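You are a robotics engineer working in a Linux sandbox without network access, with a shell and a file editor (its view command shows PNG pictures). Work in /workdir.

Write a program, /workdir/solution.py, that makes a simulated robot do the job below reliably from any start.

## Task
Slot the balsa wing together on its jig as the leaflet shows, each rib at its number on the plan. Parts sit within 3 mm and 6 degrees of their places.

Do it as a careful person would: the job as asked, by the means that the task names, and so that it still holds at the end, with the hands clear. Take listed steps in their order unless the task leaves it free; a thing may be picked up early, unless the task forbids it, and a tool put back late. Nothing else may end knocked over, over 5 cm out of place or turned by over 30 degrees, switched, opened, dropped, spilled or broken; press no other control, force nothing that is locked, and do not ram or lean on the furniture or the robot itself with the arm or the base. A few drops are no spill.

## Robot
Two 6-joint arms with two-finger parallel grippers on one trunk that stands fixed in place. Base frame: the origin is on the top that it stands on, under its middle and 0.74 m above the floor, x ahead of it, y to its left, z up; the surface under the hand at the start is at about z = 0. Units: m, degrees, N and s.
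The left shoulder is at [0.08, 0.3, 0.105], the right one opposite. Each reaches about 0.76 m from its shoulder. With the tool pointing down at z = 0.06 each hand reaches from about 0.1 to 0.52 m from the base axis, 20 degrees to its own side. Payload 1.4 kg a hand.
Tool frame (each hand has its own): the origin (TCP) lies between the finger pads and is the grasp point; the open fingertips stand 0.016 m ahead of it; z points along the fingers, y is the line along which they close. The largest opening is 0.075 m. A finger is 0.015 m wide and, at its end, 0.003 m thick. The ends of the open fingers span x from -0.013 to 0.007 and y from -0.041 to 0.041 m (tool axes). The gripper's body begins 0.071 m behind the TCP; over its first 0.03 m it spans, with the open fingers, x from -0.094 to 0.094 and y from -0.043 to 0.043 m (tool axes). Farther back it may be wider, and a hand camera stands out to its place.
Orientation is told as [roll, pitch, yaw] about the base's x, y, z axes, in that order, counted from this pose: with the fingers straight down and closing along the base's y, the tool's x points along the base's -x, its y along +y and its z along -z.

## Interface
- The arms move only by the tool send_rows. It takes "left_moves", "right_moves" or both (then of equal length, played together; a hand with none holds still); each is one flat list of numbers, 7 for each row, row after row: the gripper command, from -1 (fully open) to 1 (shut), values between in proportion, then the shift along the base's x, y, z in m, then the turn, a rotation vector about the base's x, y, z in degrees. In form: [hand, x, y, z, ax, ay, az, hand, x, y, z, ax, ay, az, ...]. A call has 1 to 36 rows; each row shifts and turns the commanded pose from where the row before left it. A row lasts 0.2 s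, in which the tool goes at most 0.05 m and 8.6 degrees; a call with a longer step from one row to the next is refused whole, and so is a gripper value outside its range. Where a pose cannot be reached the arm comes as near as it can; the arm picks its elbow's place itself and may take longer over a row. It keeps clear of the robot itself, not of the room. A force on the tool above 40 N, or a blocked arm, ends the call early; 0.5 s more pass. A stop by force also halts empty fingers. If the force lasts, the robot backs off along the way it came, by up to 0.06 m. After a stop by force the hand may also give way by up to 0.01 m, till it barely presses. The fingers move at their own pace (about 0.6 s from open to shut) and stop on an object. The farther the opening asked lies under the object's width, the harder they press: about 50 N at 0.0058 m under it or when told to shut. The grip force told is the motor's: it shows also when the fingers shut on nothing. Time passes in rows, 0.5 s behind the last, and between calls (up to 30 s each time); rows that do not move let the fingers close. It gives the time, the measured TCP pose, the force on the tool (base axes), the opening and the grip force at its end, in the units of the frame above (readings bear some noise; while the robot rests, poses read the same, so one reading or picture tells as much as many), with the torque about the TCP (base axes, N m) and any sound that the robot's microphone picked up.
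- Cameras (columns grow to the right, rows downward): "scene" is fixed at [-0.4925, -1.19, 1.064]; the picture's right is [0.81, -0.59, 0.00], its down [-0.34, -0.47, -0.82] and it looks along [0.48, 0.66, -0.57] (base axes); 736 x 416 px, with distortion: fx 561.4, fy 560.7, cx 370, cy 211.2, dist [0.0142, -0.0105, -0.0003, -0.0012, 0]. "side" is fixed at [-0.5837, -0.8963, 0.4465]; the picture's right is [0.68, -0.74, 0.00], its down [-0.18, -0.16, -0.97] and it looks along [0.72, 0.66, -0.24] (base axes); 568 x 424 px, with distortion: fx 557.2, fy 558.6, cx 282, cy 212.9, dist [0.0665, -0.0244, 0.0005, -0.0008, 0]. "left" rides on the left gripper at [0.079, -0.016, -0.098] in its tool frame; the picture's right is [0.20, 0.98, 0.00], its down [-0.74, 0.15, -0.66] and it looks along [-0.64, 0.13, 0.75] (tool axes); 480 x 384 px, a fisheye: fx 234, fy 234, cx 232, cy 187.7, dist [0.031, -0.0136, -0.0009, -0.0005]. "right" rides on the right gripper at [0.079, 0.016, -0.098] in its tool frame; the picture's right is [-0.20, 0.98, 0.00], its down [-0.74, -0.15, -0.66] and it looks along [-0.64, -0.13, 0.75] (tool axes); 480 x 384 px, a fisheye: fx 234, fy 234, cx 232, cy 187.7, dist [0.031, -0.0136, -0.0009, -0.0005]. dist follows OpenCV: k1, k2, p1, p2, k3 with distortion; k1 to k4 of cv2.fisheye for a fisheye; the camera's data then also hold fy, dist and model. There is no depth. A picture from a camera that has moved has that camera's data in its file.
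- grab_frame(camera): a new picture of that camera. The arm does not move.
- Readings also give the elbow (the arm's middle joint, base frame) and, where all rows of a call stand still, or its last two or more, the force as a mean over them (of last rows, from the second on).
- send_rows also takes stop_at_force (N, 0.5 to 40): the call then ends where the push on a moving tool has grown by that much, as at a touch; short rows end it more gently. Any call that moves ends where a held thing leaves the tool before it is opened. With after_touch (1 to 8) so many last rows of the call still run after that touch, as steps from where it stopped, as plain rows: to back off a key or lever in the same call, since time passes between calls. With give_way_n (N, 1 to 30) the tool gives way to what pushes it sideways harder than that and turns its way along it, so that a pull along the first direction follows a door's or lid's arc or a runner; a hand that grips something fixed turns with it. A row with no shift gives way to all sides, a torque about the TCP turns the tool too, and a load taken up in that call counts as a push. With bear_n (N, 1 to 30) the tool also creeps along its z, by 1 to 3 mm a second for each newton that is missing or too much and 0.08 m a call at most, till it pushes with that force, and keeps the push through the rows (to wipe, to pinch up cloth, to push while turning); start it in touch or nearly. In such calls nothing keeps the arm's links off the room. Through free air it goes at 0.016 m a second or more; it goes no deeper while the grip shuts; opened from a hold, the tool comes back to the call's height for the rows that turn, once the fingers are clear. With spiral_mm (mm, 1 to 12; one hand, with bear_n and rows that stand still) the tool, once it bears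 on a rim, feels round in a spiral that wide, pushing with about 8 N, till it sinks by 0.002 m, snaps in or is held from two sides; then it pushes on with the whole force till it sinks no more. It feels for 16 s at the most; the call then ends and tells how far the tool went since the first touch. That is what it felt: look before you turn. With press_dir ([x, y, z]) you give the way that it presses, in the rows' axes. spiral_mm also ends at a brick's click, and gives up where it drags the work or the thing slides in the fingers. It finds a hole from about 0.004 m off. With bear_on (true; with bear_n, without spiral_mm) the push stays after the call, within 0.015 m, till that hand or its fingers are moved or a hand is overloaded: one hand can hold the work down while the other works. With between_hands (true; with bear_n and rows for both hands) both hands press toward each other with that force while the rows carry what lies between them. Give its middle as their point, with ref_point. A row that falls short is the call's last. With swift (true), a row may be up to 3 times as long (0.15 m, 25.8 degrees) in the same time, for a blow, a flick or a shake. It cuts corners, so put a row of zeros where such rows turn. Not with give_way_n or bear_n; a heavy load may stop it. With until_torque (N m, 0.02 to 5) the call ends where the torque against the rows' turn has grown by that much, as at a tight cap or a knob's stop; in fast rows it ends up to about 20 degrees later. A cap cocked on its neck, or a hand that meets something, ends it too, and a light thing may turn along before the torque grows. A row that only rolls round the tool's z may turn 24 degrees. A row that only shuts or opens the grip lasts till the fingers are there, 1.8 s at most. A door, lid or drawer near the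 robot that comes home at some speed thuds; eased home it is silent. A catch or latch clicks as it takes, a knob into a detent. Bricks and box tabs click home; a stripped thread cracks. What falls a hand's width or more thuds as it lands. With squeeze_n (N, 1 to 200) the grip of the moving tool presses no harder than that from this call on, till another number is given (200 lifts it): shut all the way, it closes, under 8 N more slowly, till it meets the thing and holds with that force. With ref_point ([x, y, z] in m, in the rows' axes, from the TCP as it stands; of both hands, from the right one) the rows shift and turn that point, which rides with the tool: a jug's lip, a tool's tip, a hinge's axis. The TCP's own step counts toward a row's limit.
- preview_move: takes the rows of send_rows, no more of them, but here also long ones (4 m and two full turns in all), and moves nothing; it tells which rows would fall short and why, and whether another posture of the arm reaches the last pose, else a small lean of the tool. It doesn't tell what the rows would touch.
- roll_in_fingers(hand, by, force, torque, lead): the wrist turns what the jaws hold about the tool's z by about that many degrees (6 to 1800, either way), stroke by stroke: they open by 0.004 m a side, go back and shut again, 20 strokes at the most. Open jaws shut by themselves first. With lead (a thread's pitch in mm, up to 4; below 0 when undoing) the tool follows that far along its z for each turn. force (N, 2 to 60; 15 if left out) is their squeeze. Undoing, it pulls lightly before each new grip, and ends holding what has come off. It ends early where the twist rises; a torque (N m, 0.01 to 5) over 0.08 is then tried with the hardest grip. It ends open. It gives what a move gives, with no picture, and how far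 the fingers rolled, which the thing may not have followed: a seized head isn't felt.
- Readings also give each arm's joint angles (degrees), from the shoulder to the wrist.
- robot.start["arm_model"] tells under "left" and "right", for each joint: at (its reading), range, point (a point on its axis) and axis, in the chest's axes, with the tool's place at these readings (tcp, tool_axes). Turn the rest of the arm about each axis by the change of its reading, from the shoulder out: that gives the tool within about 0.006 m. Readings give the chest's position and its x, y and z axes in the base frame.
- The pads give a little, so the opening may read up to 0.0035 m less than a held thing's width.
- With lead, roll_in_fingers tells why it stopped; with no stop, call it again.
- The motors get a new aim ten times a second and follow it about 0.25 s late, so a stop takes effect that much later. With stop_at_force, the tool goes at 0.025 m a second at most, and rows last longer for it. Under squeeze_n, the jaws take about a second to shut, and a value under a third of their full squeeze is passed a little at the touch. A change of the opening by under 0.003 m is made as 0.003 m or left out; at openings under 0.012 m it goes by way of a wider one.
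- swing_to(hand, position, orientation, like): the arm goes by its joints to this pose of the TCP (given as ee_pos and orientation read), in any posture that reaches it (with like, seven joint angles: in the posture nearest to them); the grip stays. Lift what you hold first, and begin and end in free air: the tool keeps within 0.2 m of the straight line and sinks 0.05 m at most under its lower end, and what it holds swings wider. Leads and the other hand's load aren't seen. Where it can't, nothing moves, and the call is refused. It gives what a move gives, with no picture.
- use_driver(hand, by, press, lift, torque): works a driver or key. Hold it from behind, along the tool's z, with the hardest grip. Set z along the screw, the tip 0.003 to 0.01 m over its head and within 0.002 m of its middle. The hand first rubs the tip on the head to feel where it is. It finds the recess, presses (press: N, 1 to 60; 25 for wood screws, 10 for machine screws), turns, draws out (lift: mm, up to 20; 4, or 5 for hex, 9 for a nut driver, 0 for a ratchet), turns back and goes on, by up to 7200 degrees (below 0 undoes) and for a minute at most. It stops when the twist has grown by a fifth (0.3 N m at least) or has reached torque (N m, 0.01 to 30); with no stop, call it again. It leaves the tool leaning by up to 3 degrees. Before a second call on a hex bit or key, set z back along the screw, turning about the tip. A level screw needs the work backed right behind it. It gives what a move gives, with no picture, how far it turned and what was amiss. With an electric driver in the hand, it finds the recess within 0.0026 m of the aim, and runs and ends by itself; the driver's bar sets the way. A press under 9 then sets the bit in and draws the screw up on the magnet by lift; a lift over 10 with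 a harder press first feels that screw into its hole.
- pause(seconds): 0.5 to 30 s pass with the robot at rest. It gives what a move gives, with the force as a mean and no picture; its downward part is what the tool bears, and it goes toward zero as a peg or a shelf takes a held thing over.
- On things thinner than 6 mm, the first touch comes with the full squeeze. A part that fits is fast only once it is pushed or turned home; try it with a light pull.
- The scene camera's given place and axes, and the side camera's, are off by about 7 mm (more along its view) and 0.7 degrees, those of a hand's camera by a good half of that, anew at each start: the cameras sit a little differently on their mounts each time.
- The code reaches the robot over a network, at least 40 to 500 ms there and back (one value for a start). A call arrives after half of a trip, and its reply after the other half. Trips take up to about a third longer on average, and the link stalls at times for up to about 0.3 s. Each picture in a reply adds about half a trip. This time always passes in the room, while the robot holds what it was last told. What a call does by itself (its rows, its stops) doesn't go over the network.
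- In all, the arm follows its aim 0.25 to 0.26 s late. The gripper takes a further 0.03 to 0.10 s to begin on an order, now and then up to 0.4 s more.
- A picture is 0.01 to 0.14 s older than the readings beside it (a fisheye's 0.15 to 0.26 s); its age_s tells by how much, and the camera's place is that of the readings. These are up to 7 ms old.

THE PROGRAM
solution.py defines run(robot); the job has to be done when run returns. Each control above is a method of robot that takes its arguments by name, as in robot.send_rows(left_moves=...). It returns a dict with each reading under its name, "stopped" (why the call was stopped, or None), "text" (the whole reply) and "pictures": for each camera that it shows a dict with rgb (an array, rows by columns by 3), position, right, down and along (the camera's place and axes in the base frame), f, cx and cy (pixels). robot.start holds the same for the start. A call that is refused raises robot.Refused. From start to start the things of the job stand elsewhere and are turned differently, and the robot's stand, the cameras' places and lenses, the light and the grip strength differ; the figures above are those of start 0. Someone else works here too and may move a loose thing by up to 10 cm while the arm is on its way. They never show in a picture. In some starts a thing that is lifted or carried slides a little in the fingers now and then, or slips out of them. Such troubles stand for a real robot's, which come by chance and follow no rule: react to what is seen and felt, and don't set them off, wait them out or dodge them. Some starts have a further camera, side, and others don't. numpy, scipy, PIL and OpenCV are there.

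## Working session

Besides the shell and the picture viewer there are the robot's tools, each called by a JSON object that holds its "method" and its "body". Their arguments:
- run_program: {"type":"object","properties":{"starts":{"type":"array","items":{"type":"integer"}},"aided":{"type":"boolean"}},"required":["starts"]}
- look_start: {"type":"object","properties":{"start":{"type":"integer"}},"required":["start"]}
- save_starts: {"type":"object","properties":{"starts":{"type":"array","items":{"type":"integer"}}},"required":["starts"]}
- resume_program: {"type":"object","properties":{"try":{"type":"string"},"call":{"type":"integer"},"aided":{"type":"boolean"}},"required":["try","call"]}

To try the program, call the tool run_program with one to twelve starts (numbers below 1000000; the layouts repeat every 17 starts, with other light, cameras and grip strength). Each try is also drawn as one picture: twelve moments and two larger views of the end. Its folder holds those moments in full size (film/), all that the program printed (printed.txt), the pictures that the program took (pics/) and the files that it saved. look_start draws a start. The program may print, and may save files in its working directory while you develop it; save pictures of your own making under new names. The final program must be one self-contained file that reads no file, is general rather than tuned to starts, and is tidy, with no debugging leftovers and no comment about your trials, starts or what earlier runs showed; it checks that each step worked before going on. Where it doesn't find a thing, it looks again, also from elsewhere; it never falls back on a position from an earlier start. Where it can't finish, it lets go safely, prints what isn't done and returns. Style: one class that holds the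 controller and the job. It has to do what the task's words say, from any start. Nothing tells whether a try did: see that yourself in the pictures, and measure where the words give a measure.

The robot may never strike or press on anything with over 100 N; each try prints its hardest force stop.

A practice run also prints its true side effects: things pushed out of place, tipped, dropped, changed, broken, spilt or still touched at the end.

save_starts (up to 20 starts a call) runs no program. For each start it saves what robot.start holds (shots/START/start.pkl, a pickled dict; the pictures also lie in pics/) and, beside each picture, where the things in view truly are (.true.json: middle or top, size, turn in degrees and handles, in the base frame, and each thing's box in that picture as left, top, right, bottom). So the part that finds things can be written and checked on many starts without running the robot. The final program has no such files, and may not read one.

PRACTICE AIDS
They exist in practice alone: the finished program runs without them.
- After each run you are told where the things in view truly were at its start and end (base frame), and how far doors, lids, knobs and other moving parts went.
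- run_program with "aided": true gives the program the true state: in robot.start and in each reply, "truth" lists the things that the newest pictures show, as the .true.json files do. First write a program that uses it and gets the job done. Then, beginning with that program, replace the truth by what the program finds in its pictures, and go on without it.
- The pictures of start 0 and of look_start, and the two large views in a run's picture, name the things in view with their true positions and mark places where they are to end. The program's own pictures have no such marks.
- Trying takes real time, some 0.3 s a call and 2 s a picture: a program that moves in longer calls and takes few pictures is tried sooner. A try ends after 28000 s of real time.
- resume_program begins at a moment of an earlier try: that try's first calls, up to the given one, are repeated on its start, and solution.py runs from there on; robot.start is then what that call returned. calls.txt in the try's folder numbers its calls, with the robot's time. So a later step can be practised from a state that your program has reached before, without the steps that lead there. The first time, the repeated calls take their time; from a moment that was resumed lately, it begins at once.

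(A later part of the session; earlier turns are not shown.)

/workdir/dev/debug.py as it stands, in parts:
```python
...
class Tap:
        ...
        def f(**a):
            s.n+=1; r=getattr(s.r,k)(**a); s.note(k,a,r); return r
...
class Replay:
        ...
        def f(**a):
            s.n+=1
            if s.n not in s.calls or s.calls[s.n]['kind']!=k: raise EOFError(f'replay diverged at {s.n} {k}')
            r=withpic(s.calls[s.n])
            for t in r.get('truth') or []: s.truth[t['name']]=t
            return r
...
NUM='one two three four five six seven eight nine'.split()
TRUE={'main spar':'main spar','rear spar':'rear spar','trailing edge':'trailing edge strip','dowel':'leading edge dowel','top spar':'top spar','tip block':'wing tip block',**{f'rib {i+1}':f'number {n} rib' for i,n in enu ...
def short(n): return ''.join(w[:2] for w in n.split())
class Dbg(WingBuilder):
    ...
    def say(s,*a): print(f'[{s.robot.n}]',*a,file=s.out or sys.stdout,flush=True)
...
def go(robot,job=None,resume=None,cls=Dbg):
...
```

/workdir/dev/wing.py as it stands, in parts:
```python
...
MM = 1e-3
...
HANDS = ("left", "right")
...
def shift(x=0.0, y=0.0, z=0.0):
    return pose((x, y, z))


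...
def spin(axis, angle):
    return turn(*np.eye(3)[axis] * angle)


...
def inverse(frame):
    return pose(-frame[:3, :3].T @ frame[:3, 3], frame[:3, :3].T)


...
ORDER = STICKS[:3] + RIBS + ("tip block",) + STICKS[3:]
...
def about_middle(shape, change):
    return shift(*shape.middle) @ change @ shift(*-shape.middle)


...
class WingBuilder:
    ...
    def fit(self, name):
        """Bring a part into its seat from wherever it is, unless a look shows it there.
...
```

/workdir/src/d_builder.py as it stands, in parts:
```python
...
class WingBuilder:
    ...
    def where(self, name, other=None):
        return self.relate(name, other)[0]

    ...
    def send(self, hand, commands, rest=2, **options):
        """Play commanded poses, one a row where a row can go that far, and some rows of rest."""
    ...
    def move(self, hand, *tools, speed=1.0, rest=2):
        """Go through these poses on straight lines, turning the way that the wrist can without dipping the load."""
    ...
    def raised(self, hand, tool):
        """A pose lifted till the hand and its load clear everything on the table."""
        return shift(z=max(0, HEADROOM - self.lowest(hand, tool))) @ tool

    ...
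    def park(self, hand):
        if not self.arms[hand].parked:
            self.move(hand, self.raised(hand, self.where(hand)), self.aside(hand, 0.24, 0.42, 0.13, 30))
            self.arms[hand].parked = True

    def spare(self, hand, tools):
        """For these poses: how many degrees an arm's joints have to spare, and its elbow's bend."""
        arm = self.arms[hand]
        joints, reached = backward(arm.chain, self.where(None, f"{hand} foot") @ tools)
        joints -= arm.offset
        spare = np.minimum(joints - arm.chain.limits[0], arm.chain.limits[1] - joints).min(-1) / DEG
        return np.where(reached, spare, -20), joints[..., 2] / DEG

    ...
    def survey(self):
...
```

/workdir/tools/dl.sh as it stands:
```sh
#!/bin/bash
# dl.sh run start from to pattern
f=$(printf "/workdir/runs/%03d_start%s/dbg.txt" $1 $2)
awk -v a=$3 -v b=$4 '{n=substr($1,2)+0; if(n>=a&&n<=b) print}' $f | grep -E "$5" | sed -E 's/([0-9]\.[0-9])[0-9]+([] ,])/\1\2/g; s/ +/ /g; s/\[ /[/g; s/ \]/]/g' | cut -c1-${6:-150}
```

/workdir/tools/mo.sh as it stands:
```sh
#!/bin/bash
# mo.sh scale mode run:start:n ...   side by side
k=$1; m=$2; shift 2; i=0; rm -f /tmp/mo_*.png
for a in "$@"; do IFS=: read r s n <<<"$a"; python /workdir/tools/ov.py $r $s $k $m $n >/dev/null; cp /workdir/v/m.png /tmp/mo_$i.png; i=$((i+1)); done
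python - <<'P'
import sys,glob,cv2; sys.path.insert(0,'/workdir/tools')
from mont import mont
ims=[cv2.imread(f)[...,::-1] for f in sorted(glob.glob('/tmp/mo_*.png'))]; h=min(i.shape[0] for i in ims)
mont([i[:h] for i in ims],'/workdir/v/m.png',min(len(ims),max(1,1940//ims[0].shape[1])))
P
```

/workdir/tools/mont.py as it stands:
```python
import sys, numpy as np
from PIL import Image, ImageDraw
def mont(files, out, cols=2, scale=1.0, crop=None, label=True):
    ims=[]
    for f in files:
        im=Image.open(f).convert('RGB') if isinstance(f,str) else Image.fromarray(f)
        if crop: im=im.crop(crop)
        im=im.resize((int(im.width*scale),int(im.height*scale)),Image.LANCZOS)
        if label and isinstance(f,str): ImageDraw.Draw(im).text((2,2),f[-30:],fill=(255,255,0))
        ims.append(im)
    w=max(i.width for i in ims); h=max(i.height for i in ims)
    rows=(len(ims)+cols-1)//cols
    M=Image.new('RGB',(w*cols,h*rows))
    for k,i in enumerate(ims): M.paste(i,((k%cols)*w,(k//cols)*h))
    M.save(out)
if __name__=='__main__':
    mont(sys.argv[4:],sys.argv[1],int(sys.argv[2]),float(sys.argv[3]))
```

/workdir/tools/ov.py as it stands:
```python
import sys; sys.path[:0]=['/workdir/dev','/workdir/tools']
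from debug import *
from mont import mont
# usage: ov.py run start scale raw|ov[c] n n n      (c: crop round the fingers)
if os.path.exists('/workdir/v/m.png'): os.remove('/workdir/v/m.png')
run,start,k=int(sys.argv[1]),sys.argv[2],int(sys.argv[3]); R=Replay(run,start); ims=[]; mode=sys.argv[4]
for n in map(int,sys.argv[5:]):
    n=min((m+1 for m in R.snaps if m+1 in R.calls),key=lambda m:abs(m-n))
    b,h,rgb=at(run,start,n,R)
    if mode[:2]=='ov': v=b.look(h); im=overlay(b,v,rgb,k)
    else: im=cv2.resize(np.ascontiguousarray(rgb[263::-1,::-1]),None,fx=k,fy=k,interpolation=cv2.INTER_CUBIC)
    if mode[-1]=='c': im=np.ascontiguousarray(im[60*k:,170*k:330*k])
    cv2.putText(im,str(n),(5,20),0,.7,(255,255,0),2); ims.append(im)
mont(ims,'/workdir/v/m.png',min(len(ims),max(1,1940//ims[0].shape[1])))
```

```bash
cd /workdir && cat > dev/side.py <<'P'
from debug import *
PLAN={120:['main spar'],121:['rear spar'],122:['main spar','rear spar'],124:['rear spar','rib 1'],125:['trailing edge','rib 1'],129:['main spar','rear spar']}
class Side(Dbg):
    todo=None
    def lift(s,hand,name):
        st=int(os.getcwd().split('start')[-1])
        if s.todo is None: s.todo=list(PLAN[st])
        low=s.where(hand); super().lift(hand,name)
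        if name in s.todo:
            s.todo.remove(name); p=s.parts[name]; f=s.things[name].frame
            ang=0 if name=='trailing edge' else 50
            up=(8 if name=='main spar' else 14)*MM
            c=[shift(z=up)@low@f@about_middle(p.shape,spin(p.along,a))@inverse(f) for a in (ang,-ang)]
            T=max(c,key=lambda T:s.spare(hand,T)[0]); s.say('LAY',name,s.spare(hand,T))
            s.move(hand,shift(z=.04)@T,T,speed=.4); s.arms[hand].gap=p.width+.03; s.send(hand,[],rest=4)
            s.move(hand,T@shift(z=-.04),s.raised(hand,low),speed=.4); s.arms[hand].gap=0; s.send(hand,[],rest=5)
            raise RuntimeError('laid down')
def job(b):
    b.survey(); st=int(os.getcwd().split('start')[-1])
    for n in ORDER[:ORDER.index(PLAN[st][-1])+1]: b.fit(n)
    for h in HANDS: b.park(h)
P
cat > solution.py <<'P'
import sys; sys.path.insert(0,'/workdir/dev')
from side import *
def run(robot): go(robot,job=job,cls=Side)
P
```

```text
(no output)
```

{"method": "run_program", "body": {"starts": [120,121,122,124,125,129], "aided": true}}

```text
start 120: the program ran to its end; ended at 499 s after 189 calls; force stops 0; side effects: none; picture: runs/019_start120/film.png
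truly, at the start (base frame, m): number one rib middle [0.388, -0.329, 0.018], turned 180.0 degrees; number two rib middle [0.289, -0.326, 0.018], turned -180.0 degrees; number three rib middle [0.454, -0.324, 0.018], turned 180.0 degrees; number four rib middle [0.223, -0.322, 0.018], turned -180.0 degrees; number five rib middle [0.355, -0.32, 0.018], turned -180.0 degrees; number six rib middle [0.487, -0.317, 0.018], turned -180.0 degrees; number seven rib middle [0.256, -0.315, 0.018], turned -180.0 degrees; number eight rib middle [0.421, -0.313, 0.018], turned -180.0 degrees; number nine rib middle [0.322, -0.311, 0.018], turned -180.0 degrees; main spar middle [0.357, 0.058, 0.019], turned -82.0 degrees; rear spar middle [0.381, 0.254, 0.018], turned 0.0 degrees; trailing edge strip middle [0.38, 0.372, 0.016], turned 6.0 degrees; leading edge dowel middle [0.383, 0.286, 0.016], turned 0.0 degrees; top spar middle [0.383, 0.32, 0.016], turned 0.0 degrees; wing tip block middle [0.476, -0.012, 0.008], turned -5.0 degrees; black gear middle [0.343, -0.51, 0.019], turned -90.0 degrees
truly, at the end (base frame, m): number one rib middle [0.388, -0.329, 0.018], turned 180.0 degrees; number two rib middle [0.289, -0.326, 0.018], turned -180.0 degrees; number three rib middle [0.454, -0.324, 0.018], turned 180.0 degrees; number four rib middle [0.223, -0.322, 0.018], turned -180.0 degrees; number five rib middle [0.355, -0.32, 0.018], turned -180.0 degrees; number six rib middle [0.487, -0.317, 0.018], turned -180.0 degrees; number seven rib middle [0.256, -0.315, 0.018], turned -180.0 degrees; number eight rib middle [0.421, -0.313, 0.018], turned -180.0 degrees; number nine rib middle [0.322, -0.311, 0.018], turned -180.0 degrees; main spar middle [0.271, -0.013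, 0.019], turned -90.0 degrees; rear spar middle [0.381, 0.254, 0.018], turned 0.0 degrees; trailing edge strip middle [0.38, 0.372, 0.016], turned 6.0 degrees; leading edge dowel middle [0.383, 0.286, 0.016], turned 0.0 degrees; top spar middle [0.383, 0.32, 0.016], turned 0.0 degrees; wing tip block middle [0.476, -0.012, 0.008], turned -5.0 degrees; brass gear middle [0.288, -0.51, 0.019], turned -90.0 degrees
laid down
calls 189 sim 499.1 cpu 189 wall 644

start 121: the program ran to its end; ended at 1053 s after 384 calls; force stops 0; side effects: none; picture: runs/019_start121/film.png
truly, at the start (base frame, m): number one rib middle [0.388, -0.229, 0.018], turned 180.0 degrees; number two rib middle [0.289, -0.226, 0.018], turned -180.0 degrees; number three rib middle [0.454, -0.224, 0.018], turned 180.0 degrees; number four rib middle [0.223, -0.222, 0.018], turned -180.0 degrees; number five rib middle [0.355, -0.22, 0.018], turned -180.0 degrees; number six rib middle [0.487, -0.217, 0.018], turned -180.0 degrees; number seven rib middle [0.256, -0.215, 0.018], turned -180.0 degrees; number eight rib middle [0.421, -0.213, 0.018], turned -180.0 degrees; number nine rib middle [0.322, -0.211, 0.018], turned -180.0 degrees; main spar middle [0.24, 0.111, 0.019], turned -156.0 degrees; rear spar middle [0.381, 0.354, 0.018], turned 0.0 degrees; trailing edge strip middle [0.38, 0.472, 0.016], turned 6.0 degrees; leading edge dowel middle [0.383, 0.386, 0.016], turned 0.0 degrees; top spar middle [0.383, 0.42, 0.016], turned 0.0 degrees; wing tip block middle [0.6, -0.244, 0.008], turned 171.0 degrees; black gear middle [0.343, -0.41, 0.019], turned -90.0 degrees
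truly, at the end (base frame, m): number one rib middle [0.388, -0.229, 0.018], turned 180.0 degrees; number two rib middle [0.289, -0.226, 0.018], turned -180.0 degrees; number three rib middle [0.454, -0.224, 0.018], turned 180.0 degrees; number four rib middle [0.223, -0.222, 0.018], turned -180.0 degrees; number five rib middle [0.355, -0.22, 0.018], turned -180.0 degrees; number six rib middle [0.487, -0.217, 0.018], turned -180.0 degrees; number seven rib middle [0.256, -0.215, 0.018], turned -180.0 degrees; number eight rib middle [0.421, -0.213, 0.018], turned -180.0 degrees; number nine rib middle [0.322, -0.211, 0.018], turned -180.0 degrees; main spar middle [0.271, 0.087, 0.019], turned -90.0 degrees; rear spar middle [0.317, 0.086, 0.018], turned -90.0 degrees; trailing edge strip middle [0.38, 0.472, 0.016], turned 6.0 degrees; leading edge dowel middle [0.383, 0.386, 0.016], turned 0.0 degrees; top spar middle [0.383, 0.42, 0.016], turned 0.0 degrees; wing tip block middle [0.6, -0.244, 0.008], turned 171.0 degrees; ball bearing middle [0.233, -0.41, 0.017], turned -90.0 degrees
laid down
the rear spar isn't where it was
the rear spar isn't where it was
the left arm stopped: a move fell short
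the rear spar isn't where it was
calls 384 sim 1052.7 cpu 452 wall 1173

start 122: the program ran to its end; ended at 634 s after 281 calls; force stops 0; side effects: none; picture: runs/019_start122/film.png
truly, at the start (base frame, m): number one rib middle [0.388, -0.329, 0.018], turned 180.0 degrees; number two rib middle [0.289, -0.326, 0.018], turned -180.0 degrees; number three rib middle [0.454, -0.324, 0.018], turned 180.0 degrees; number four rib middle [0.223, -0.322, 0.018], turned -180.0 degrees; number five rib middle [0.355, -0.32, 0.018], turned -180.0 degrees; number six rib middle [0.487, -0.317, 0.018], turned -180.0 degrees; number seven rib middle [0.256, -0.315, 0.018], turned -180.0 degrees; number eight rib middle [0.421, -0.313, 0.018], turned -180.0 degrees; number nine rib middle [0.322, -0.311, 0.018], turned -180.0 degrees; main spar middle [0.381, 0.222, 0.019], turned 0.0 degrees; rear spar middle [0.381, 0.254, 0.018], turned 0.0 degrees; trailing edge strip middle [0.38, 0.372, 0.016], turned 6.0 degrees; leading edge dowel middle [0.383, 0.286, 0.016], turned 0.0 degrees; top spar middle [0.383, 0.32, 0.016], turned 0.0 degrees; wing tip block middle [0.452, -0.12, 0.008], turned 4.0 degrees; black gear middle [0.343, -0.51, 0.019], turned -90.0 degrees
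truly, at the end (base frame, m): number one rib middle [0.388, -0.329, 0.018], turned 180.0 degrees; number two rib middle [0.289, -0.326, 0.018], turned -180.0 degrees; number three rib middle [0.454, -0.324, 0.018], turned 180.0 degrees; number four rib middle [0.223, -0.322, 0.018], turned -180.0 degrees; number five rib middle [0.355, -0.32, 0.018], turned -180.0 degrees; number six rib middle [0.487, -0.317, 0.018], turned -180.0 degrees; number seven rib middle [0.256, -0.315, 0.018], turned -180.0 degrees; number eight rib middle [0.421, -0.313, 0.018], turned -180.0 degrees; number nine rib middle [0.322, -0.311, 0.018], turned -180.0 degrees; main spar middle [0.271, -0.013, 0.019], turned -90.0 degrees; rear spar middle [0.317, -0.013, 0.018], turned -90.0 degrees; trailing edge strip middle [0.38, 0.372, 0.016], turned 6.0 degrees; leading edge dowel middle [0.383, 0.286, 0.016], turned 0.0 degrees; top spar middle [0.383, 0.32, 0.016], turned 0.0 degrees; wing tip block middle [0.452, -0.12, 0.008], turned 4.0 degrees; ball bearing middle [0.233, -0.51, 0.017], turned -90.0 degrees
laid down
laid down
calls 281 sim 634.0 cpu 235 wall 743

start 124: the program ran to its end; ended at 1104 s after 450 calls; force stops 0; side effects: none; picture: runs/019_start124/film.png
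truly, at the start (base frame, m): number one rib middle [0.388, -0.329, 0.018], turned 180.0 degrees; number two rib middle [0.289, -0.326, 0.018], turned -180.0 degrees; number three rib middle [0.454, -0.324, 0.018], turned 180.0 degrees; number four rib middle [0.223, -0.322, 0.018], turned -180.0 degrees; number five rib middle [0.355, -0.32, 0.018], turned -180.0 degrees; number six rib middle [0.487, -0.317, 0.018], turned -180.0 degrees; number seven rib middle [0.256, -0.315, 0.018], turned -180.0 degrees; number eight rib middle [0.421, -0.313, 0.018], turned -180.0 degrees; number nine rib middle [0.322, -0.311, 0.018], turned -180.0 degrees; main spar middle [0.201, 0.088, 0.018], turned -35.0 degrees; rear spar middle [0.383, 0.239, 0.018], turned 1.0 degrees; trailing edge strip middle [0.38, 0.372, 0.016], turned 6.0 degrees; leading edge dowel middle [0.383, 0.286, 0.016], turned 0.0 degrees; top spar middle [0.383, 0.32, 0.016], turned 0.0 degrees; wing tip block middle [0.456, -0.147, 0.008], turned -14.0 degrees; black gear middle [0.343, -0.51, 0.019], turned -90.0 degrees
truly, at the end (base frame, m): number one rib middle [0.305, 0.15, 0.024], turned -90.0 degrees; number two rib middle [0.289, -0.326, 0.018], turned -180.0 degrees; number three rib middle [0.454, -0.324, 0.018], turned 180.0 degrees; number four rib middle [0.223, -0.322, 0.018], turned -180.0 degrees; number five rib middle [0.355, -0.32, 0.018], turned 180.0 degrees; number six rib middle [0.487, -0.317, 0.018], turned -180.0 degrees; number seven rib middle [0.256, -0.315, 0.018], turned -180.0 degrees; number eight rib middle [0.421, -0.313, 0.018], turned -180.0 degrees; number nine rib middle [0.322, -0.311, 0.018], turned -180.0 degrees; main spar middle [0.271, -0.013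, 0.019], turned -90.0 degrees; rear spar middle [0.317, -0.013, 0.018], turned -90.0 degrees; trailing edge strip middle [0.364, -0.007, 0.016], turned -90.0 degrees; leading edge dowel middle [0.383, 0.286, 0.016], turned 0.0 degrees; top spar middle [0.383, 0.32, 0.016], turned 0.0 degrees; wing tip block middle [0.456, -0.147, 0.008], turned -14.0 degrees; ball bearing middle [0.233, -0.51, 0.017], turned -90.0 degrees
laid down
laid down
calls 450 sim 1103.5 cpu 303 wall 1091

start 125: the program ran to its end; ended at 820 s after 353 calls; force stops 0; side effects: none; picture: runs/019_start125/film.png
truly, at the start (base frame, m): number one rib middle [0.388, -0.229, 0.018], turned 180.0 degrees; number two rib middle [0.289, -0.226, 0.018], turned -180.0 degrees; number three rib middle [0.454, -0.224, 0.018], turned 180.0 degrees; number four rib middle [0.223, -0.222, 0.018], turned -180.0 degrees; number five rib middle [0.355, -0.22, 0.018], turned -180.0 degrees; number six rib middle [0.487, -0.217, 0.018], turned -180.0 degrees; number seven rib middle [0.256, -0.215, 0.018], turned -180.0 degrees; number eight rib middle [0.421, -0.213, 0.018], turned -180.0 degrees; number nine rib middle [0.322, -0.211, 0.018], turned -180.0 degrees; main spar middle [0.321, 0.02, 0.019], turned 125.0 degrees; rear spar middle [0.381, 0.354, 0.018], turned 0.0 degrees; trailing edge strip middle [0.38, 0.472, 0.016], turned 6.0 degrees; leading edge dowel middle [0.383, 0.386, 0.016], turned 0.0 degrees; top spar middle [0.383, 0.42, 0.016], turned 0.0 degrees; wing tip block middle [0.477, 0.021, 0.008], turned 4.0 degrees; black gear middle [0.343, -0.41, 0.019], turned -90.0 degrees
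truly, at the end (base frame, m): number one rib middle [0.305, 0.25, 0.024], turned -90.0 degrees; number two rib middle [0.289, -0.226, 0.018], turned -180.0 degrees; number three rib middle [0.454, -0.224, 0.018], turned 180.0 degrees; number four rib middle [0.223, -0.222, 0.018], turned -180.0 degrees; number five rib middle [0.355, -0.219, 0.018], turned 180.0 degrees; number six rib middle [0.487, -0.217, 0.018], turned -180.0 degrees; number seven rib middle [0.256, -0.215, 0.018], turned -180.0 degrees; number eight rib middle [0.421, -0.213, 0.018], turned -180.0 degrees; number nine rib middle [0.322, -0.211, 0.018], turned -180.0 degrees; main spar middle [0.271, 0.086, 0.019], turned -90.0 degrees; rear spar middle [0.317, 0.086, 0.018], turned -90.0 degrees; trailing edge strip middle [0.364, 0.093, 0.016], turned -90.0 degrees; leading edge dowel middle [0.383, 0.386, 0.016], turned 0.0 degrees; top spar middle [0.383, 0.42, 0.016], turned 0.0 degrees; wing tip block middle [0.477, 0.021, 0.008], turned 4.0 degrees; ball bearing middle [0.233, -0.41, 0.017], turned -90.0 degrees
laid down
laid down
the fingers haven't got the rib 1
calls 353 sim 819.8 cpu 236 wall 873

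start 129: the program ran to its end; ended at 711 s after 307 calls; force stops 0; side effects: none; picture: runs/019_start129/film.png
truly, at the start (base frame, m): number one rib middle [0.388, -0.329, 0.018], turned 180.0 degrees; number two rib middle [0.289, -0.326, 0.018], turned -180.0 degrees; number three rib middle [0.454, -0.324, 0.018], turned 180.0 degrees; number four rib middle [0.223, -0.322, 0.018], turned -180.0 degrees; number five rib middle [0.355, -0.32, 0.018], turned -180.0 degrees; number six rib middle [0.487, -0.317, 0.018], turned -180.0 degrees; number seven rib middle [0.256, -0.315, 0.018], turned -180.0 degrees; number eight rib middle [0.421, -0.313, 0.018], turned -180.0 degrees; number nine rib middle [0.322, -0.311, 0.018], turned -180.0 degrees; main spar middle [0.287, -0.032, 0.019], turned -78.0 degrees; rear spar middle [0.381, 0.254, 0.018], turned 0.0 degrees; trailing edge strip middle [0.38, 0.372, 0.016], turned 6.0 degrees; leading edge dowel middle [0.383, 0.286, 0.016], turned 0.0 degrees; top spar middle [0.383, 0.32, 0.016], turned 0.0 degrees; wing tip block middle [0.598, -0.3, 0.008], turned -89.0 degrees; black gear middle [0.343, -0.51, 0.019], turned -90.0 degrees
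truly, at the end (base frame, m): number one rib middle [0.388, -0.329, 0.018], turned 180.0 degrees; number two rib middle [0.289, -0.326, 0.018], turned -180.0 degrees; number three rib middle [0.454, -0.324, 0.018], turned 180.0 degrees; number four rib middle [0.223, -0.322, 0.018], turned -180.0 degrees; number five rib middle [0.355, -0.32, 0.018], turned -180.0 degrees; number six rib middle [0.487, -0.317, 0.018], turned -180.0 degrees; number seven rib middle [0.256, -0.315, 0.018], turned -180.0 degrees; number eight rib middle [0.421, -0.313, 0.018], turned -180.0 degrees; number nine rib middle [0.322, -0.311, 0.018], turned -180.0 degrees; main spar middle [0.271, -0.013, 0.019], turned -90.0 degrees; rear spar middle [0.317, -0.013, 0.018], turned -90.0 degrees; trailing edge strip middle [0.38, 0.372, 0.016], turned 6.0 degrees; leading edge dowel middle [0.383, 0.286, 0.016], turned 0.0 degrees; top spar middle [0.383, 0.32, 0.016], turned 0.0 degrees; wing tip block middle [0.598, -0.3, 0.008], turned -89.0 degrees; ball bearing middle [0.233, -0.51, 0.017], turned -90.0 degrees
laid down
laid down
calls 307 sim 710.5 cpu 276 wall 876
```

```bash
cd /workdir && for s in 120 121 122 124 125 129; do echo == $s; tools/dl.sh 19 $s 0 999 "LAY|handover.*[0-9] [0-9.]+ [0-9.]+ [0-9.]+$|TROUBLE|gap|state" 170 | cut -c1-175; done
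```

```text
== 120
[67] state main spar [85.8 70.8 -0.1 0.1 -0.1 7.4] 130.0 70.9 truth (array([86. , 72. , -0.0]), -82.0, 0, [0.0, 0.0])
[76] gap 4.3
[78] LAY main spar (array(48.83), 126.16943027250423)
[82] TROUBLE laid down
[105] state main spar [89.4 69.9 2.2 5.0 -89.4 5.1] 127.2 74.2 truth (array([83. , 70. , -4.0]), -83.0, 90, [0.0, 0.0])
[105] handover -30 left 22 40 0.5 0.2 0.08
[105] handover 30 left 39 22 0.8 0.3 0.077
[105] handover 150 right 48 30 0.9 0.3 0.08
[105] handover 210 right 48 31 0.6 0.3 0.083
[115] gap 13.4
[133] gap 4.3
[152] state main spar [70.4 -82.8 -0.0 -0.5 -0.0 -150.1] 518.5 299.8 truth (array([69. , -76. , -0.0]), 120.0, 0, [0.0, 0.0])
[164] gap 4.3
[188] state main spar [-0.2 0.3 -0.0 -0.0 0.5 -0.0] 0.5 0.4 truth (array([0. , 1. , -0.0]), -90.0, 0, [0.0, 0.0])
[188] state main spar [-0.2 0.3 -0.0 -0.0 0.5 -0.0] 0.5 0.4 truth (array([0. , 1. , -0.0]), -90.0, 0, [0.0, 0.0])
== 121
[50] state main spar [-27.6 22.9 0.0 0.0 0.0 -65.5] 229.4 22.9 truth (array([-31. , 25. , -0.0]), -156.0, 0, [0.0, 0.0])
[63] gap 4.4
[84] state main spar [-0.2 0.1 -0.0 -0.0 0.8 -0.0] 0.4 0.3 truth (array([0. , 1. , -0.0]), -90.0, 0, [0.0, 0.0])
[84] state main spar [-0.2 0.1 -0.0 -0.0 0.8 -0.0] 0.4 0.3 truth (array([0. , 1. , -0.0]), -90.0, 0, [0.0, 0.0])
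[84] state rear spar [60.8 263.7 -0.0 0.5 -0.4 89.9] 428.8 134.5 truth (array([64. , 268. , 0.4]), 0.0, 0, [0.0, 0.0])
[93] gap 3.2
[95] LAY rear spar (array(18.88), 98.31355220434268)
[99] TROUBLE laid down
[123] state rear spar [61.6 264.2 5.9 69.6 -68.9 69.7] 433.9 339.0 truth (array([65. , 263. , 0.4]), 1.0, 90, [0.0, 0.0])
[123] handover -30 left 22 40 0.6 0.2 0.08
[123] handover 30 left 21 39 0.9 0.3 0.08
[132] gap 10.3
[147] gap 3.5
[166] state rear spar [-139.7 -125.0 -11.9 1.3 0.0 -179.8] 701.7 558.2 truth (array([-140. , -118. , -11.5]), 90.0, 0, [0.0, 0.0])
[171] TROUBLE the rear spar isn't where it was
[194] state rear spar [-139.6 -125.0 -11.9 1.5 0. -179.8] 701.6 126.5 truth (array([-140. , -118. , -11.5]), 90.0, 0, [0.0, 0.0])
[207] gap 3.2
[227] TROUBLE the rear spar isn't where it was
[304] state rear spar [-137.3 35.6 -12.1 -1.9 -0.1 179.9] 666.7 40.4 truth (array([-138. , 43. , -11.5]), 90.0, 0, [0.0, 0.0])
[306] TROUBLE the left arm stopped: a move fell short
[310] state rear spar [-137.3 35.6 -12.1 -1.9 -0.1 179.9] 666.7 40.4 truth (array([-138. , 43. , -11.5]), 90.0, 0, [0.0, 0.0])
[319] gap 3.2
[323] TROUBLE the rear spar isn't where it was
[329] TROUBLE the rear spar isn't where it was
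[333] TROUBLE the rear spar isn't where it was
[352] state rear spar [-139.5 42.9 -11.5 0.0 -0.6 -0.1] 147.1 110.2 truth (array([-140. , 43. , -11.5]), -90.0, 0, [0.0, 0.0])
[361] gap 3.2
[383] state rear spar [-0.0 -0.3 -0.2 0.0 1.2 -0.0] 0.6 0.7 truth (array([0. , -0. , 0.4]), -90.0, 0, [0.0, 0.0])
[383] state rear spar [-0.0 -0.3 -0.2 0.0 1.2 -0.0] 0.6 0.7 truth (array([0. , -0. , 0.4]), -90.0, 0, [0.0, 0.0])
== 122
[47] state main spar [106.7 231.7 -0.1 -0.1 0.0 89.9] 448.5 139.2 truth (array([110. , 236. , -0.0]), 0.0, 0, [0.0, 0.0])
[56] gap 4.4
[58] LAY main spar (array(28.92), 96.72822974655335)
[62] TROUBLE laid down
[86] state main spar [105.6 228.9 7.5 -69.6 69.6 69.] 469.6 333.3 truth (array([109. , 240. , 0.9]), 0.0, 90, [0.0, 0.0])
[86] handover 210 left 39 31 0.8 0.3 0.087
[95] gap 13.299999999999999
[113] gap 4.4
[132] state main spar [20.8 6.4 -0.3 0. -0.2 -29.6] 107.9 60.7 truth (array([19. , 8. , -0.0]), -120.0, 0, [0.0, 0.0])
[141] gap 4.4
[164] state main spar [0.0 0.2 -0.2 0.0 0.6 -0.0] 0.6 0.6 truth (array([0. , 1. , -0.0]), -90.0, 0, [0.0, 0.0])
[164] state main spar [0.0 0.2 -0.2 0.0 0.6 -0.0] 0.6 0.6 truth (array([0. , 1. , -0.0]), -90.0, 0, [0.0, 0.0])
[164] state rear spar [61.3 263.3 0.1 -0.7 0.7 89.9] 429.2 186.9 truth (array([66. , 268. , 0.4]), 0.0, 0, [0.0, 0.0])
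[174] gap 3.4
[176] LAY rear spar (array(21.27), 91.69409133158763)
[180] TROUBLE laid down
[204] state rear spar [60.4 261.4 6.2 -70.7 70.7 68.2] 453.1 355.8 truth (array([64. , 271. , 0.4]), 0.0, 90, [0.0, 0.0])
[204] handover 210 left 39 31 0.8 0.3 0.087
[213] gap 9.9
[231] gap 3.4
[250] state rear spar [-82.3 -37.7 -0.1 0.1 0.4 0.4] 91.6 59.8 truth (array([-82. , -37. , 0.4]), -90.0, 0, [0.0, 0.0])
[259] gap 3.4
[280] state rear spar [0.0 0.2 -0.4 0.0 0.2 -0.0] 0.6 0.7 truth (array([0. , 1. , 0.4]), -90.0, 0, [0.0, 0.0])
[280] state rear spar [0.0 0.2 -0.4 0.0 0.2 -0.0] 0.6 0.7 truth (array([0. , 1. , 0.4]), -90.0, 0, [0.0, 0.0])
== 124
[105] state main spar [-72.9 99.6 -0.8 -2.0 -4.1 55.2] 257.3 100.5 truth (array([-70. , 102. , -1.0]), -35.0, 5, [0.0, 0.0])
[114] gap 4.3
[138] state main spar [-0.0 -0.4 -0.1 0.0 0.7 0.] 0.6 0.6 truth (array([0. , 0. , -0.0]), -90.0, 0, [0.0, 0.0])
[138] state main spar [-0.0 -0.4 -0.1 0.0 0.7 0.] 0.6 0.6 truth (array([0. , 0. , -0.0]), -90.0, 0, [0.0, 0.0])
[138] state rear spar [61.6 249.0 -0.3 0.9 -0.3 91.1] 423.4 289.3 truth (array([66. , 253. , 0.4]), 1.0, 0, [0.0, 0.0])
[147] gap 3.2
[149] LAY rear spar (array(38.6), 108.02446321490265)
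[153] TROUBLE laid down
[177] state rear spar [62.2 245.4 1.8 -51.6 51.6 78.7] 435.2 302.5 truth (array([66. , 255. , -1.5]), 0.0, 65, [0.0, 0.0])
[177] handover -30 right 69 3 1.6 1.3 0.092
[177] handover 30 right 56 4 1.9 1.9 0.086
[177] handover 210 left 39 31 0.6 0.3 0.087
[189] gap 10.1
[207] gap 3.5
[226] state rear spar [-82.3 -38.5 -0.1 0.2 -0.0 0.2] 91.5 61.0 truth (array([-83. , -38. , 0.4]), -90.0, 0, [0.0, 0.0])
[236] gap 3.2
[257] state rear spar [-0.0 0.1 -0.2 -0.2 0.6 -0.1] 1.3 0.5 truth (array([0. , 1. , 0.4]), -90.0, 0, [0.0, 0.0])
[257] state rear spar [-0.0 0.1 -0.2 -0.2 0.6 -0.1] 1.3 0.5 truth (array([0. , 1. , 0.4]), -90.0, 0, [0.0, 0.0])
[257] state trailing edge [-24.2 381.7 0.2 -0.0 0.0 96.4] 506.7 291.4 truth (array([15.5 , 379.5 , 0.4]), 6.0, 0, [0.0, 0.0])
[266] gap 21.2
[290] state trailing edge [-0.1 0.2 -0.0 -0.0 0.5 -0.0] 0.4 0.4 truth (array([-0.5 , 0.5 , 0.4]), -90.0, 0, [0.0, 0.0])
[290] state trailing edge [-0.1 0.2 -0.0 -0.0 0.5 -0.0] 0.4 0.4 truth (array([-0.5 , 0.5 , 0.4]), -90.0, 0, [0.0, 0.0])
[290] state rib 1 [116.9 -444.7 -5.9 0.3 -0.3 -90.0] 621.4 418.3 truth (array([83.5, -478.5, -6.]), 180.0, 0, [0.0, 0.0])
[300] gap 2.5999999999999996
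[302] LAY rib 1 (array(19.62), 155.3787151914734)
[306] TROUBLE laid down
[366] state rib 1 [125.7 -443.6 2.7 66.8 -70.3 -72.1] 610.8 185.2 truth (array([78.5, -476.5, -9.]), 22.0, 90, [0.0, 0.0])
[366] handover 150 right 14 12 2.1 0.1 0.045
[366] handover 210 right 12 4 1.8 0.1 0.046
[381] gap 22.3
[399] gap 2.5999999999999996
[418] state rib 1 [19.9 -128.1 -0.3 0.3 -0.3 -90.2] 294.5 339.2 truth (array([-13.5, -161.5, 0.]), 180.0, 0, [0.0, 0.0])
[427] gap 2.5999999999999996
[449] state rib 1 [0.4 -0.7 -0.6 -0.3 0.0 0.3] 1.2 0.9 truth (array([0.5, 0.5, 0.]), -90.0, 0, [0.0, 0.0])
[449] state rib 1 [0.4 -0.7 -0.6 -0.3 0.0 0.3] 1.2 0.9 truth (array([0.5, 0.5, 0.]), -90.0, 0, [0.0, 0.0])
== 125
[49] state main spar [52.3 -72.8 -0.2 0.2 0.0 -145.0] 484.1 72.9 truth (array([50. , -66. , -0.0]), 125.0, 0, [0.0, 0.0])
[62] gap 4.3
[92] state main spar [-0.1 0.3 -0.1 -0. -0.1 -0.] 0.4 0.4 truth (array([0. , 1. , -0.0]), -90.0, 0, [0.0, 0.0])
[92] state main spar [-0.1 0.3 -0.1 -0. -0.1 -0.] 0.4 0.4 truth (array([0. , 1. , -0.0]), -90.0, 0, [0.0, 0.0])
[92] state rear spar [60.5 263.8 0.1 0.4 -0.3 90.0] 428.8 199.7 truth (array([64. , 268. , 0.4]), 0.0, 0, [0.0, 0.0])
[102] gap 3.2
[123] state rear spar [-0.1 0.0 -0.0 -0.0 0.7 -0.0] 0.3 0.3 truth (array([0. , 1. , 0.4]), -90.0, 0, [0.0, 0.0])
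[123] state rear spar [-0.1 0.0 -0.0 -0.0 0.7 -0.0] 0.3 0.3 truth (array([0. , 1. , 0.4]), -90.0, 0, [0.0, 0.0])
[123] state trailing edge [-24.3 381.5 0.3 -0.0 0.1 96.4] 506.6 347.2 truth (array([15.5 , 379.5 , 0.4]), 6.0, 0, [0.0, 0.0])
[132] gap 21.3
[134] LAY trailing edge (array(20.59), 77.31750566466837)
[138] TROUBLE laid down
[162] state trailing edge [-25.5 381.7 0.2 -0.3 0.4 96.4] 507.4 381.6 truth (array([14.5 , 379.5 , 0.4]), 6.0, 0, [0.0, 0.0])
[174] gap 21.3
[196] state trailing edge [-0.2 0.1 -0.0 0.0 -0.0 0.0] 0.4 0.2 truth (array([-0.5 , 0.5 , 0.4]), -90.0, 0, [0.0, 0.0])
[196] state trailing edge [-0.2 0.1 -0.0 0.0 -0.0 0.0] 0.4 0.2 truth (array([-0.5 , 0.5 , 0.4]), -90.0, 0, [0.0, 0.0])
[196] state rib 1 [117.0 -444.7 -6.0 0.2 -0.2 -90.0] 621.4 309.4 truth (array([83.5, -478.5, -6.]), 180.0, 0, [0.0, 0.0])
[206] gap 2.5
[208] LAY rib 1 (array(21.97), 153.03104332743067)
[212] TROUBLE laid down
[236] state rib 1 [121.0 -443.1 2.7 69.2 -66.8 -68.4] 601.9 177.3 truth (array([76.5, -476.5, -9.]), 124.0, 90, [0.0, 0.0])
[236] handover -30 left 0 4 7.7 6.3 0.05
[236] handover 30 left 0 4 8.3 6.3 0.05
[236] handover 150 right 14 12 3.4 1.4 0.045
[236] handover 210 right 12 4 3.6 1.9 0.046
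[248] gap 0.0
[248] TROUBLE the fingers haven't got the rib 1
[272] state rib 1 [120.5 -443.3 2.6 68.6 -67.4 -69.2] 603.6 177.8 truth (array([75.5, -476.5, -9.]), 106.0, 90, [0.0, 0.0])
[272] handover -30 left 0 4 7.8 6.3 0.05
[272] handover 30 left 0 4 8.4 6.3 0.05
[272] handover 150 right 14 12 3.9 1.9 0.045
[272] handover 210 right 12 4 3.6 1.9 0.046
[284] gap 22.2
[299] gap 2.5
[318] state rib 1 [-31.4 -207.5 -0.3 0.5 -0.5 -90.2] 374.6 423.9 truth (array([-65.5, -240.5, 0.]), 180.0, 0, [0.0, 0.0])
[327] gap 2.7
[352] state rib 1 [0.0 0.1 -0.1 -0.1 -0.1 -0.2] 0.4 0.3 truth (array([0.5, 0.5, 0.]), -90.0, 0, [0.0, 0.0])
[352] state rib 1 [0.0 0.1 -0.1 -0.1 -0.1 -0.2] 0.4 0.3 truth (array([0.5, 0.5, 0.]), -90.0, 0, [0.0, 0.0])
== 129
[66] state main spar [14.9 -18.4 -0.1 0.0 -0.0 12.1] 55.5 18.5 truth (array([16. , -18. , -0.0]), -78.0, 0, [0.0, 0.0])
[75] gap 4.3
[77] LAY main spar (array(36.72), 138.27703510568782)
[81] TROUBLE laid down
[105] state main spar [13.0 -18.9 1.9 8.7 -86.7 9.1] 53.6 43.2 truth (array([7. , -20. , -4.0]), -78.0, 90, [0.0, 0.0])
[105] handover -30 left 22 40 1.0 0.7 0.08
[105] handover 30 left 58 4 1.2 1.2 0.08
[105] handover 150 right 50 31 0.9 0.3 0.077
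[105] handover 210 right 31 40 1.0 0.7 0.09
[120] gap 13.4
[138] gap 4.3
[157] state main spar [21.3 3.1 -0.2 -0.0 -0.2 -30.2] 110.1 59.1 truth (array([20. , 4. , -0.0]), -120.0, 0, [0.0, 0.0])
[167] gap 4.3
[189] state main spar [0.0 0.3 -0.3 0.0 0.1 0.0] 0.5 0.5 truth (array([0. , 1. , -0.0]), -90.0, 0, [0.0, 0.0])
[189] state main spar [0.0 0.3 -0.3 0.0 0.1 0.0] 0.5 0.5 truth (array([0. , 1. , -0.0]), -90.0, 0, [0.0, 0.0])
[189] state rear spar [60.7 264.0 0.0 0.3 -0.2 90.0] 429.2 191.8 truth (array([64. , 268. , 0.4]), 0.0, 0, [0.0, 0.0])
[202] gap 3.3
[204] LAY rear spar (array(24.24), 103.89938965571478)
[208] TROUBLE laid down
[232] state rear spar [59.5 261.4 5.9 -69.8 69.3 69.3] 452.8 353.6 truth (array([63. , 271. , 0.4]), 0.0, 90, [0.0, 0.0])
[232] handover 210 left 21 49 1.0 0.3 0.073
[241] gap 9.9
[256] gap 3.3
[275] state rear spar [-81.3 -34.4 -0.0 0.1 -0.0 0.5] 89.9 56.7 truth (array([-81. , -34. , 0.4]), -89.0, 0, [0.0, 0.0])
[284] gap 3.3
[306] state rear spar [0.0 0.2 -0.2 0.1 0.5 -0.0] 0.9 0.9 truth (array([0. , 1. , 0.4]), -90.0, 0, [0.0, 0.0])
[306] state rear spar [0.0 0.2 -0.2 0.1 0.5 -0.0] 0.9 0.9 truth (array([0. , 1. , 0.4]), -90.0, 0, [0.0, 0.0])
```

```bash
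cd /workdir && tools/dl.sh 19 121 160 172 "look|shows|TROUBLE|plan|steer" 170 | cut -c1-170; tools/dl.sh 19 121 222 230 "look|shows|TROUBLE|plan|steer" 170| cut -c1-170; tools/dl.sh 19 121 304 335 "look|shows|TROUBLE|plan|steer" 170| cut -c1-170; tools/mo.sh 1 raw 19:121:171 19:121:227 19:121:323 19:121:329
```

```text
[166] look r ji:80/289 ri:76/76 rira:51/120 masp:69/128 resp:60/254 ri2:36/35! ri4:49/48 ri5:50/2! ri7:41/50 ri9:47/5!
[166] shows rear spar 61 61 256 0 2690
[166] plan rear spar left grip 13 fetch [0 0] 0.6 direct inf (array([186.5, 147.0, 0.]), 178)
[171] look l ji:67/198 le:65/96 rira:67/73 masp:68/164 resp:40/119 ri1:30/5! ri5:31/5! ri9:34/7!
[171] shows rear spar 40 41 119 125 1358
[171] shows rear spar 41 41 129 125 1330
[171] shows rear spar 41 41 134 125 1321
[171] TROUBLE the rear spar isn't where it was
[227] look l ji:73/303 le:67/78 stra:45/78 masp:63/170 resp:48/262
[227] shows rear spar 49 49 261 188 2660
[227] shows rear spar 49 49 260 187 2656
[227] shows rear spar 49 49 261 187 2651
[227] TROUBLE the rear spar isn't where it was
[304] look r ji:83/257 ri:69/75 rira:52/163 masp:66/152 resp:53/210 ri1:29/20! ri2:43/27 ri4:53/10 ri5:30/23! ri7:49/21 ri9:34/27!
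[304] plan rear spar left grip 41 fetch [0 0] 2.0 direct 4.6 (array([186.7, 154.0, 0.]), -2)
[306] TROUBLE the left arm stopped: a move fell short
[310] plan rear spar left grip 68 fetch [0 0] 3.7 direct 3.7 None
[314] look l ji:80/148 le:66/94 masp:71/194 resp:54/112
[314] shows rear spar 54 54 113 0 1361
[314] steer [-0.6 -1.1 -0.4 0.0 -0.1 0.1] aim [0.0 0.3 0.0 -0.4 -0.0 -0.0] trim [0.2 0.0 -0.1 -0.1 0.0 -0.1] -0.2
[317] look l ji:84/88 le:25/95! masp:71/155 resp:46/114
[317] shows rear spar 46 46 112 0 2293
[317] steer [0.9 0.2 -0.5 0.0 -0.0 0.1] aim [-0.1 0.3 0.6 0.1 -0.1 0.0] trim [-0.0 -0.0 0.1 -0.2 0.1 -0.0] 0.2
[323] look l ji:78/133 stra:54/20 masp:51/151 resp:57/79
[323] shows rear spar 56 57 79 409 1316
[323] shows rear spar 57 57 78 412 1320
[323] shows rear spar 57 57 77 397 1303
[323] TROUBLE the rear spar isn't where it was
[329] look l ji:77/131 stra:53/21 masp:53/153 resp:38/77!
[329] shows rear spar 39 40 77 482 1301
[329] shows rear spar 39 40 78 450 1294
[329] shows rear spar 40 40 78 440 1303
[329] TROUBLE the rear spar isn't where it was
[333] TROUBLE the rear spar isn't where it was
```

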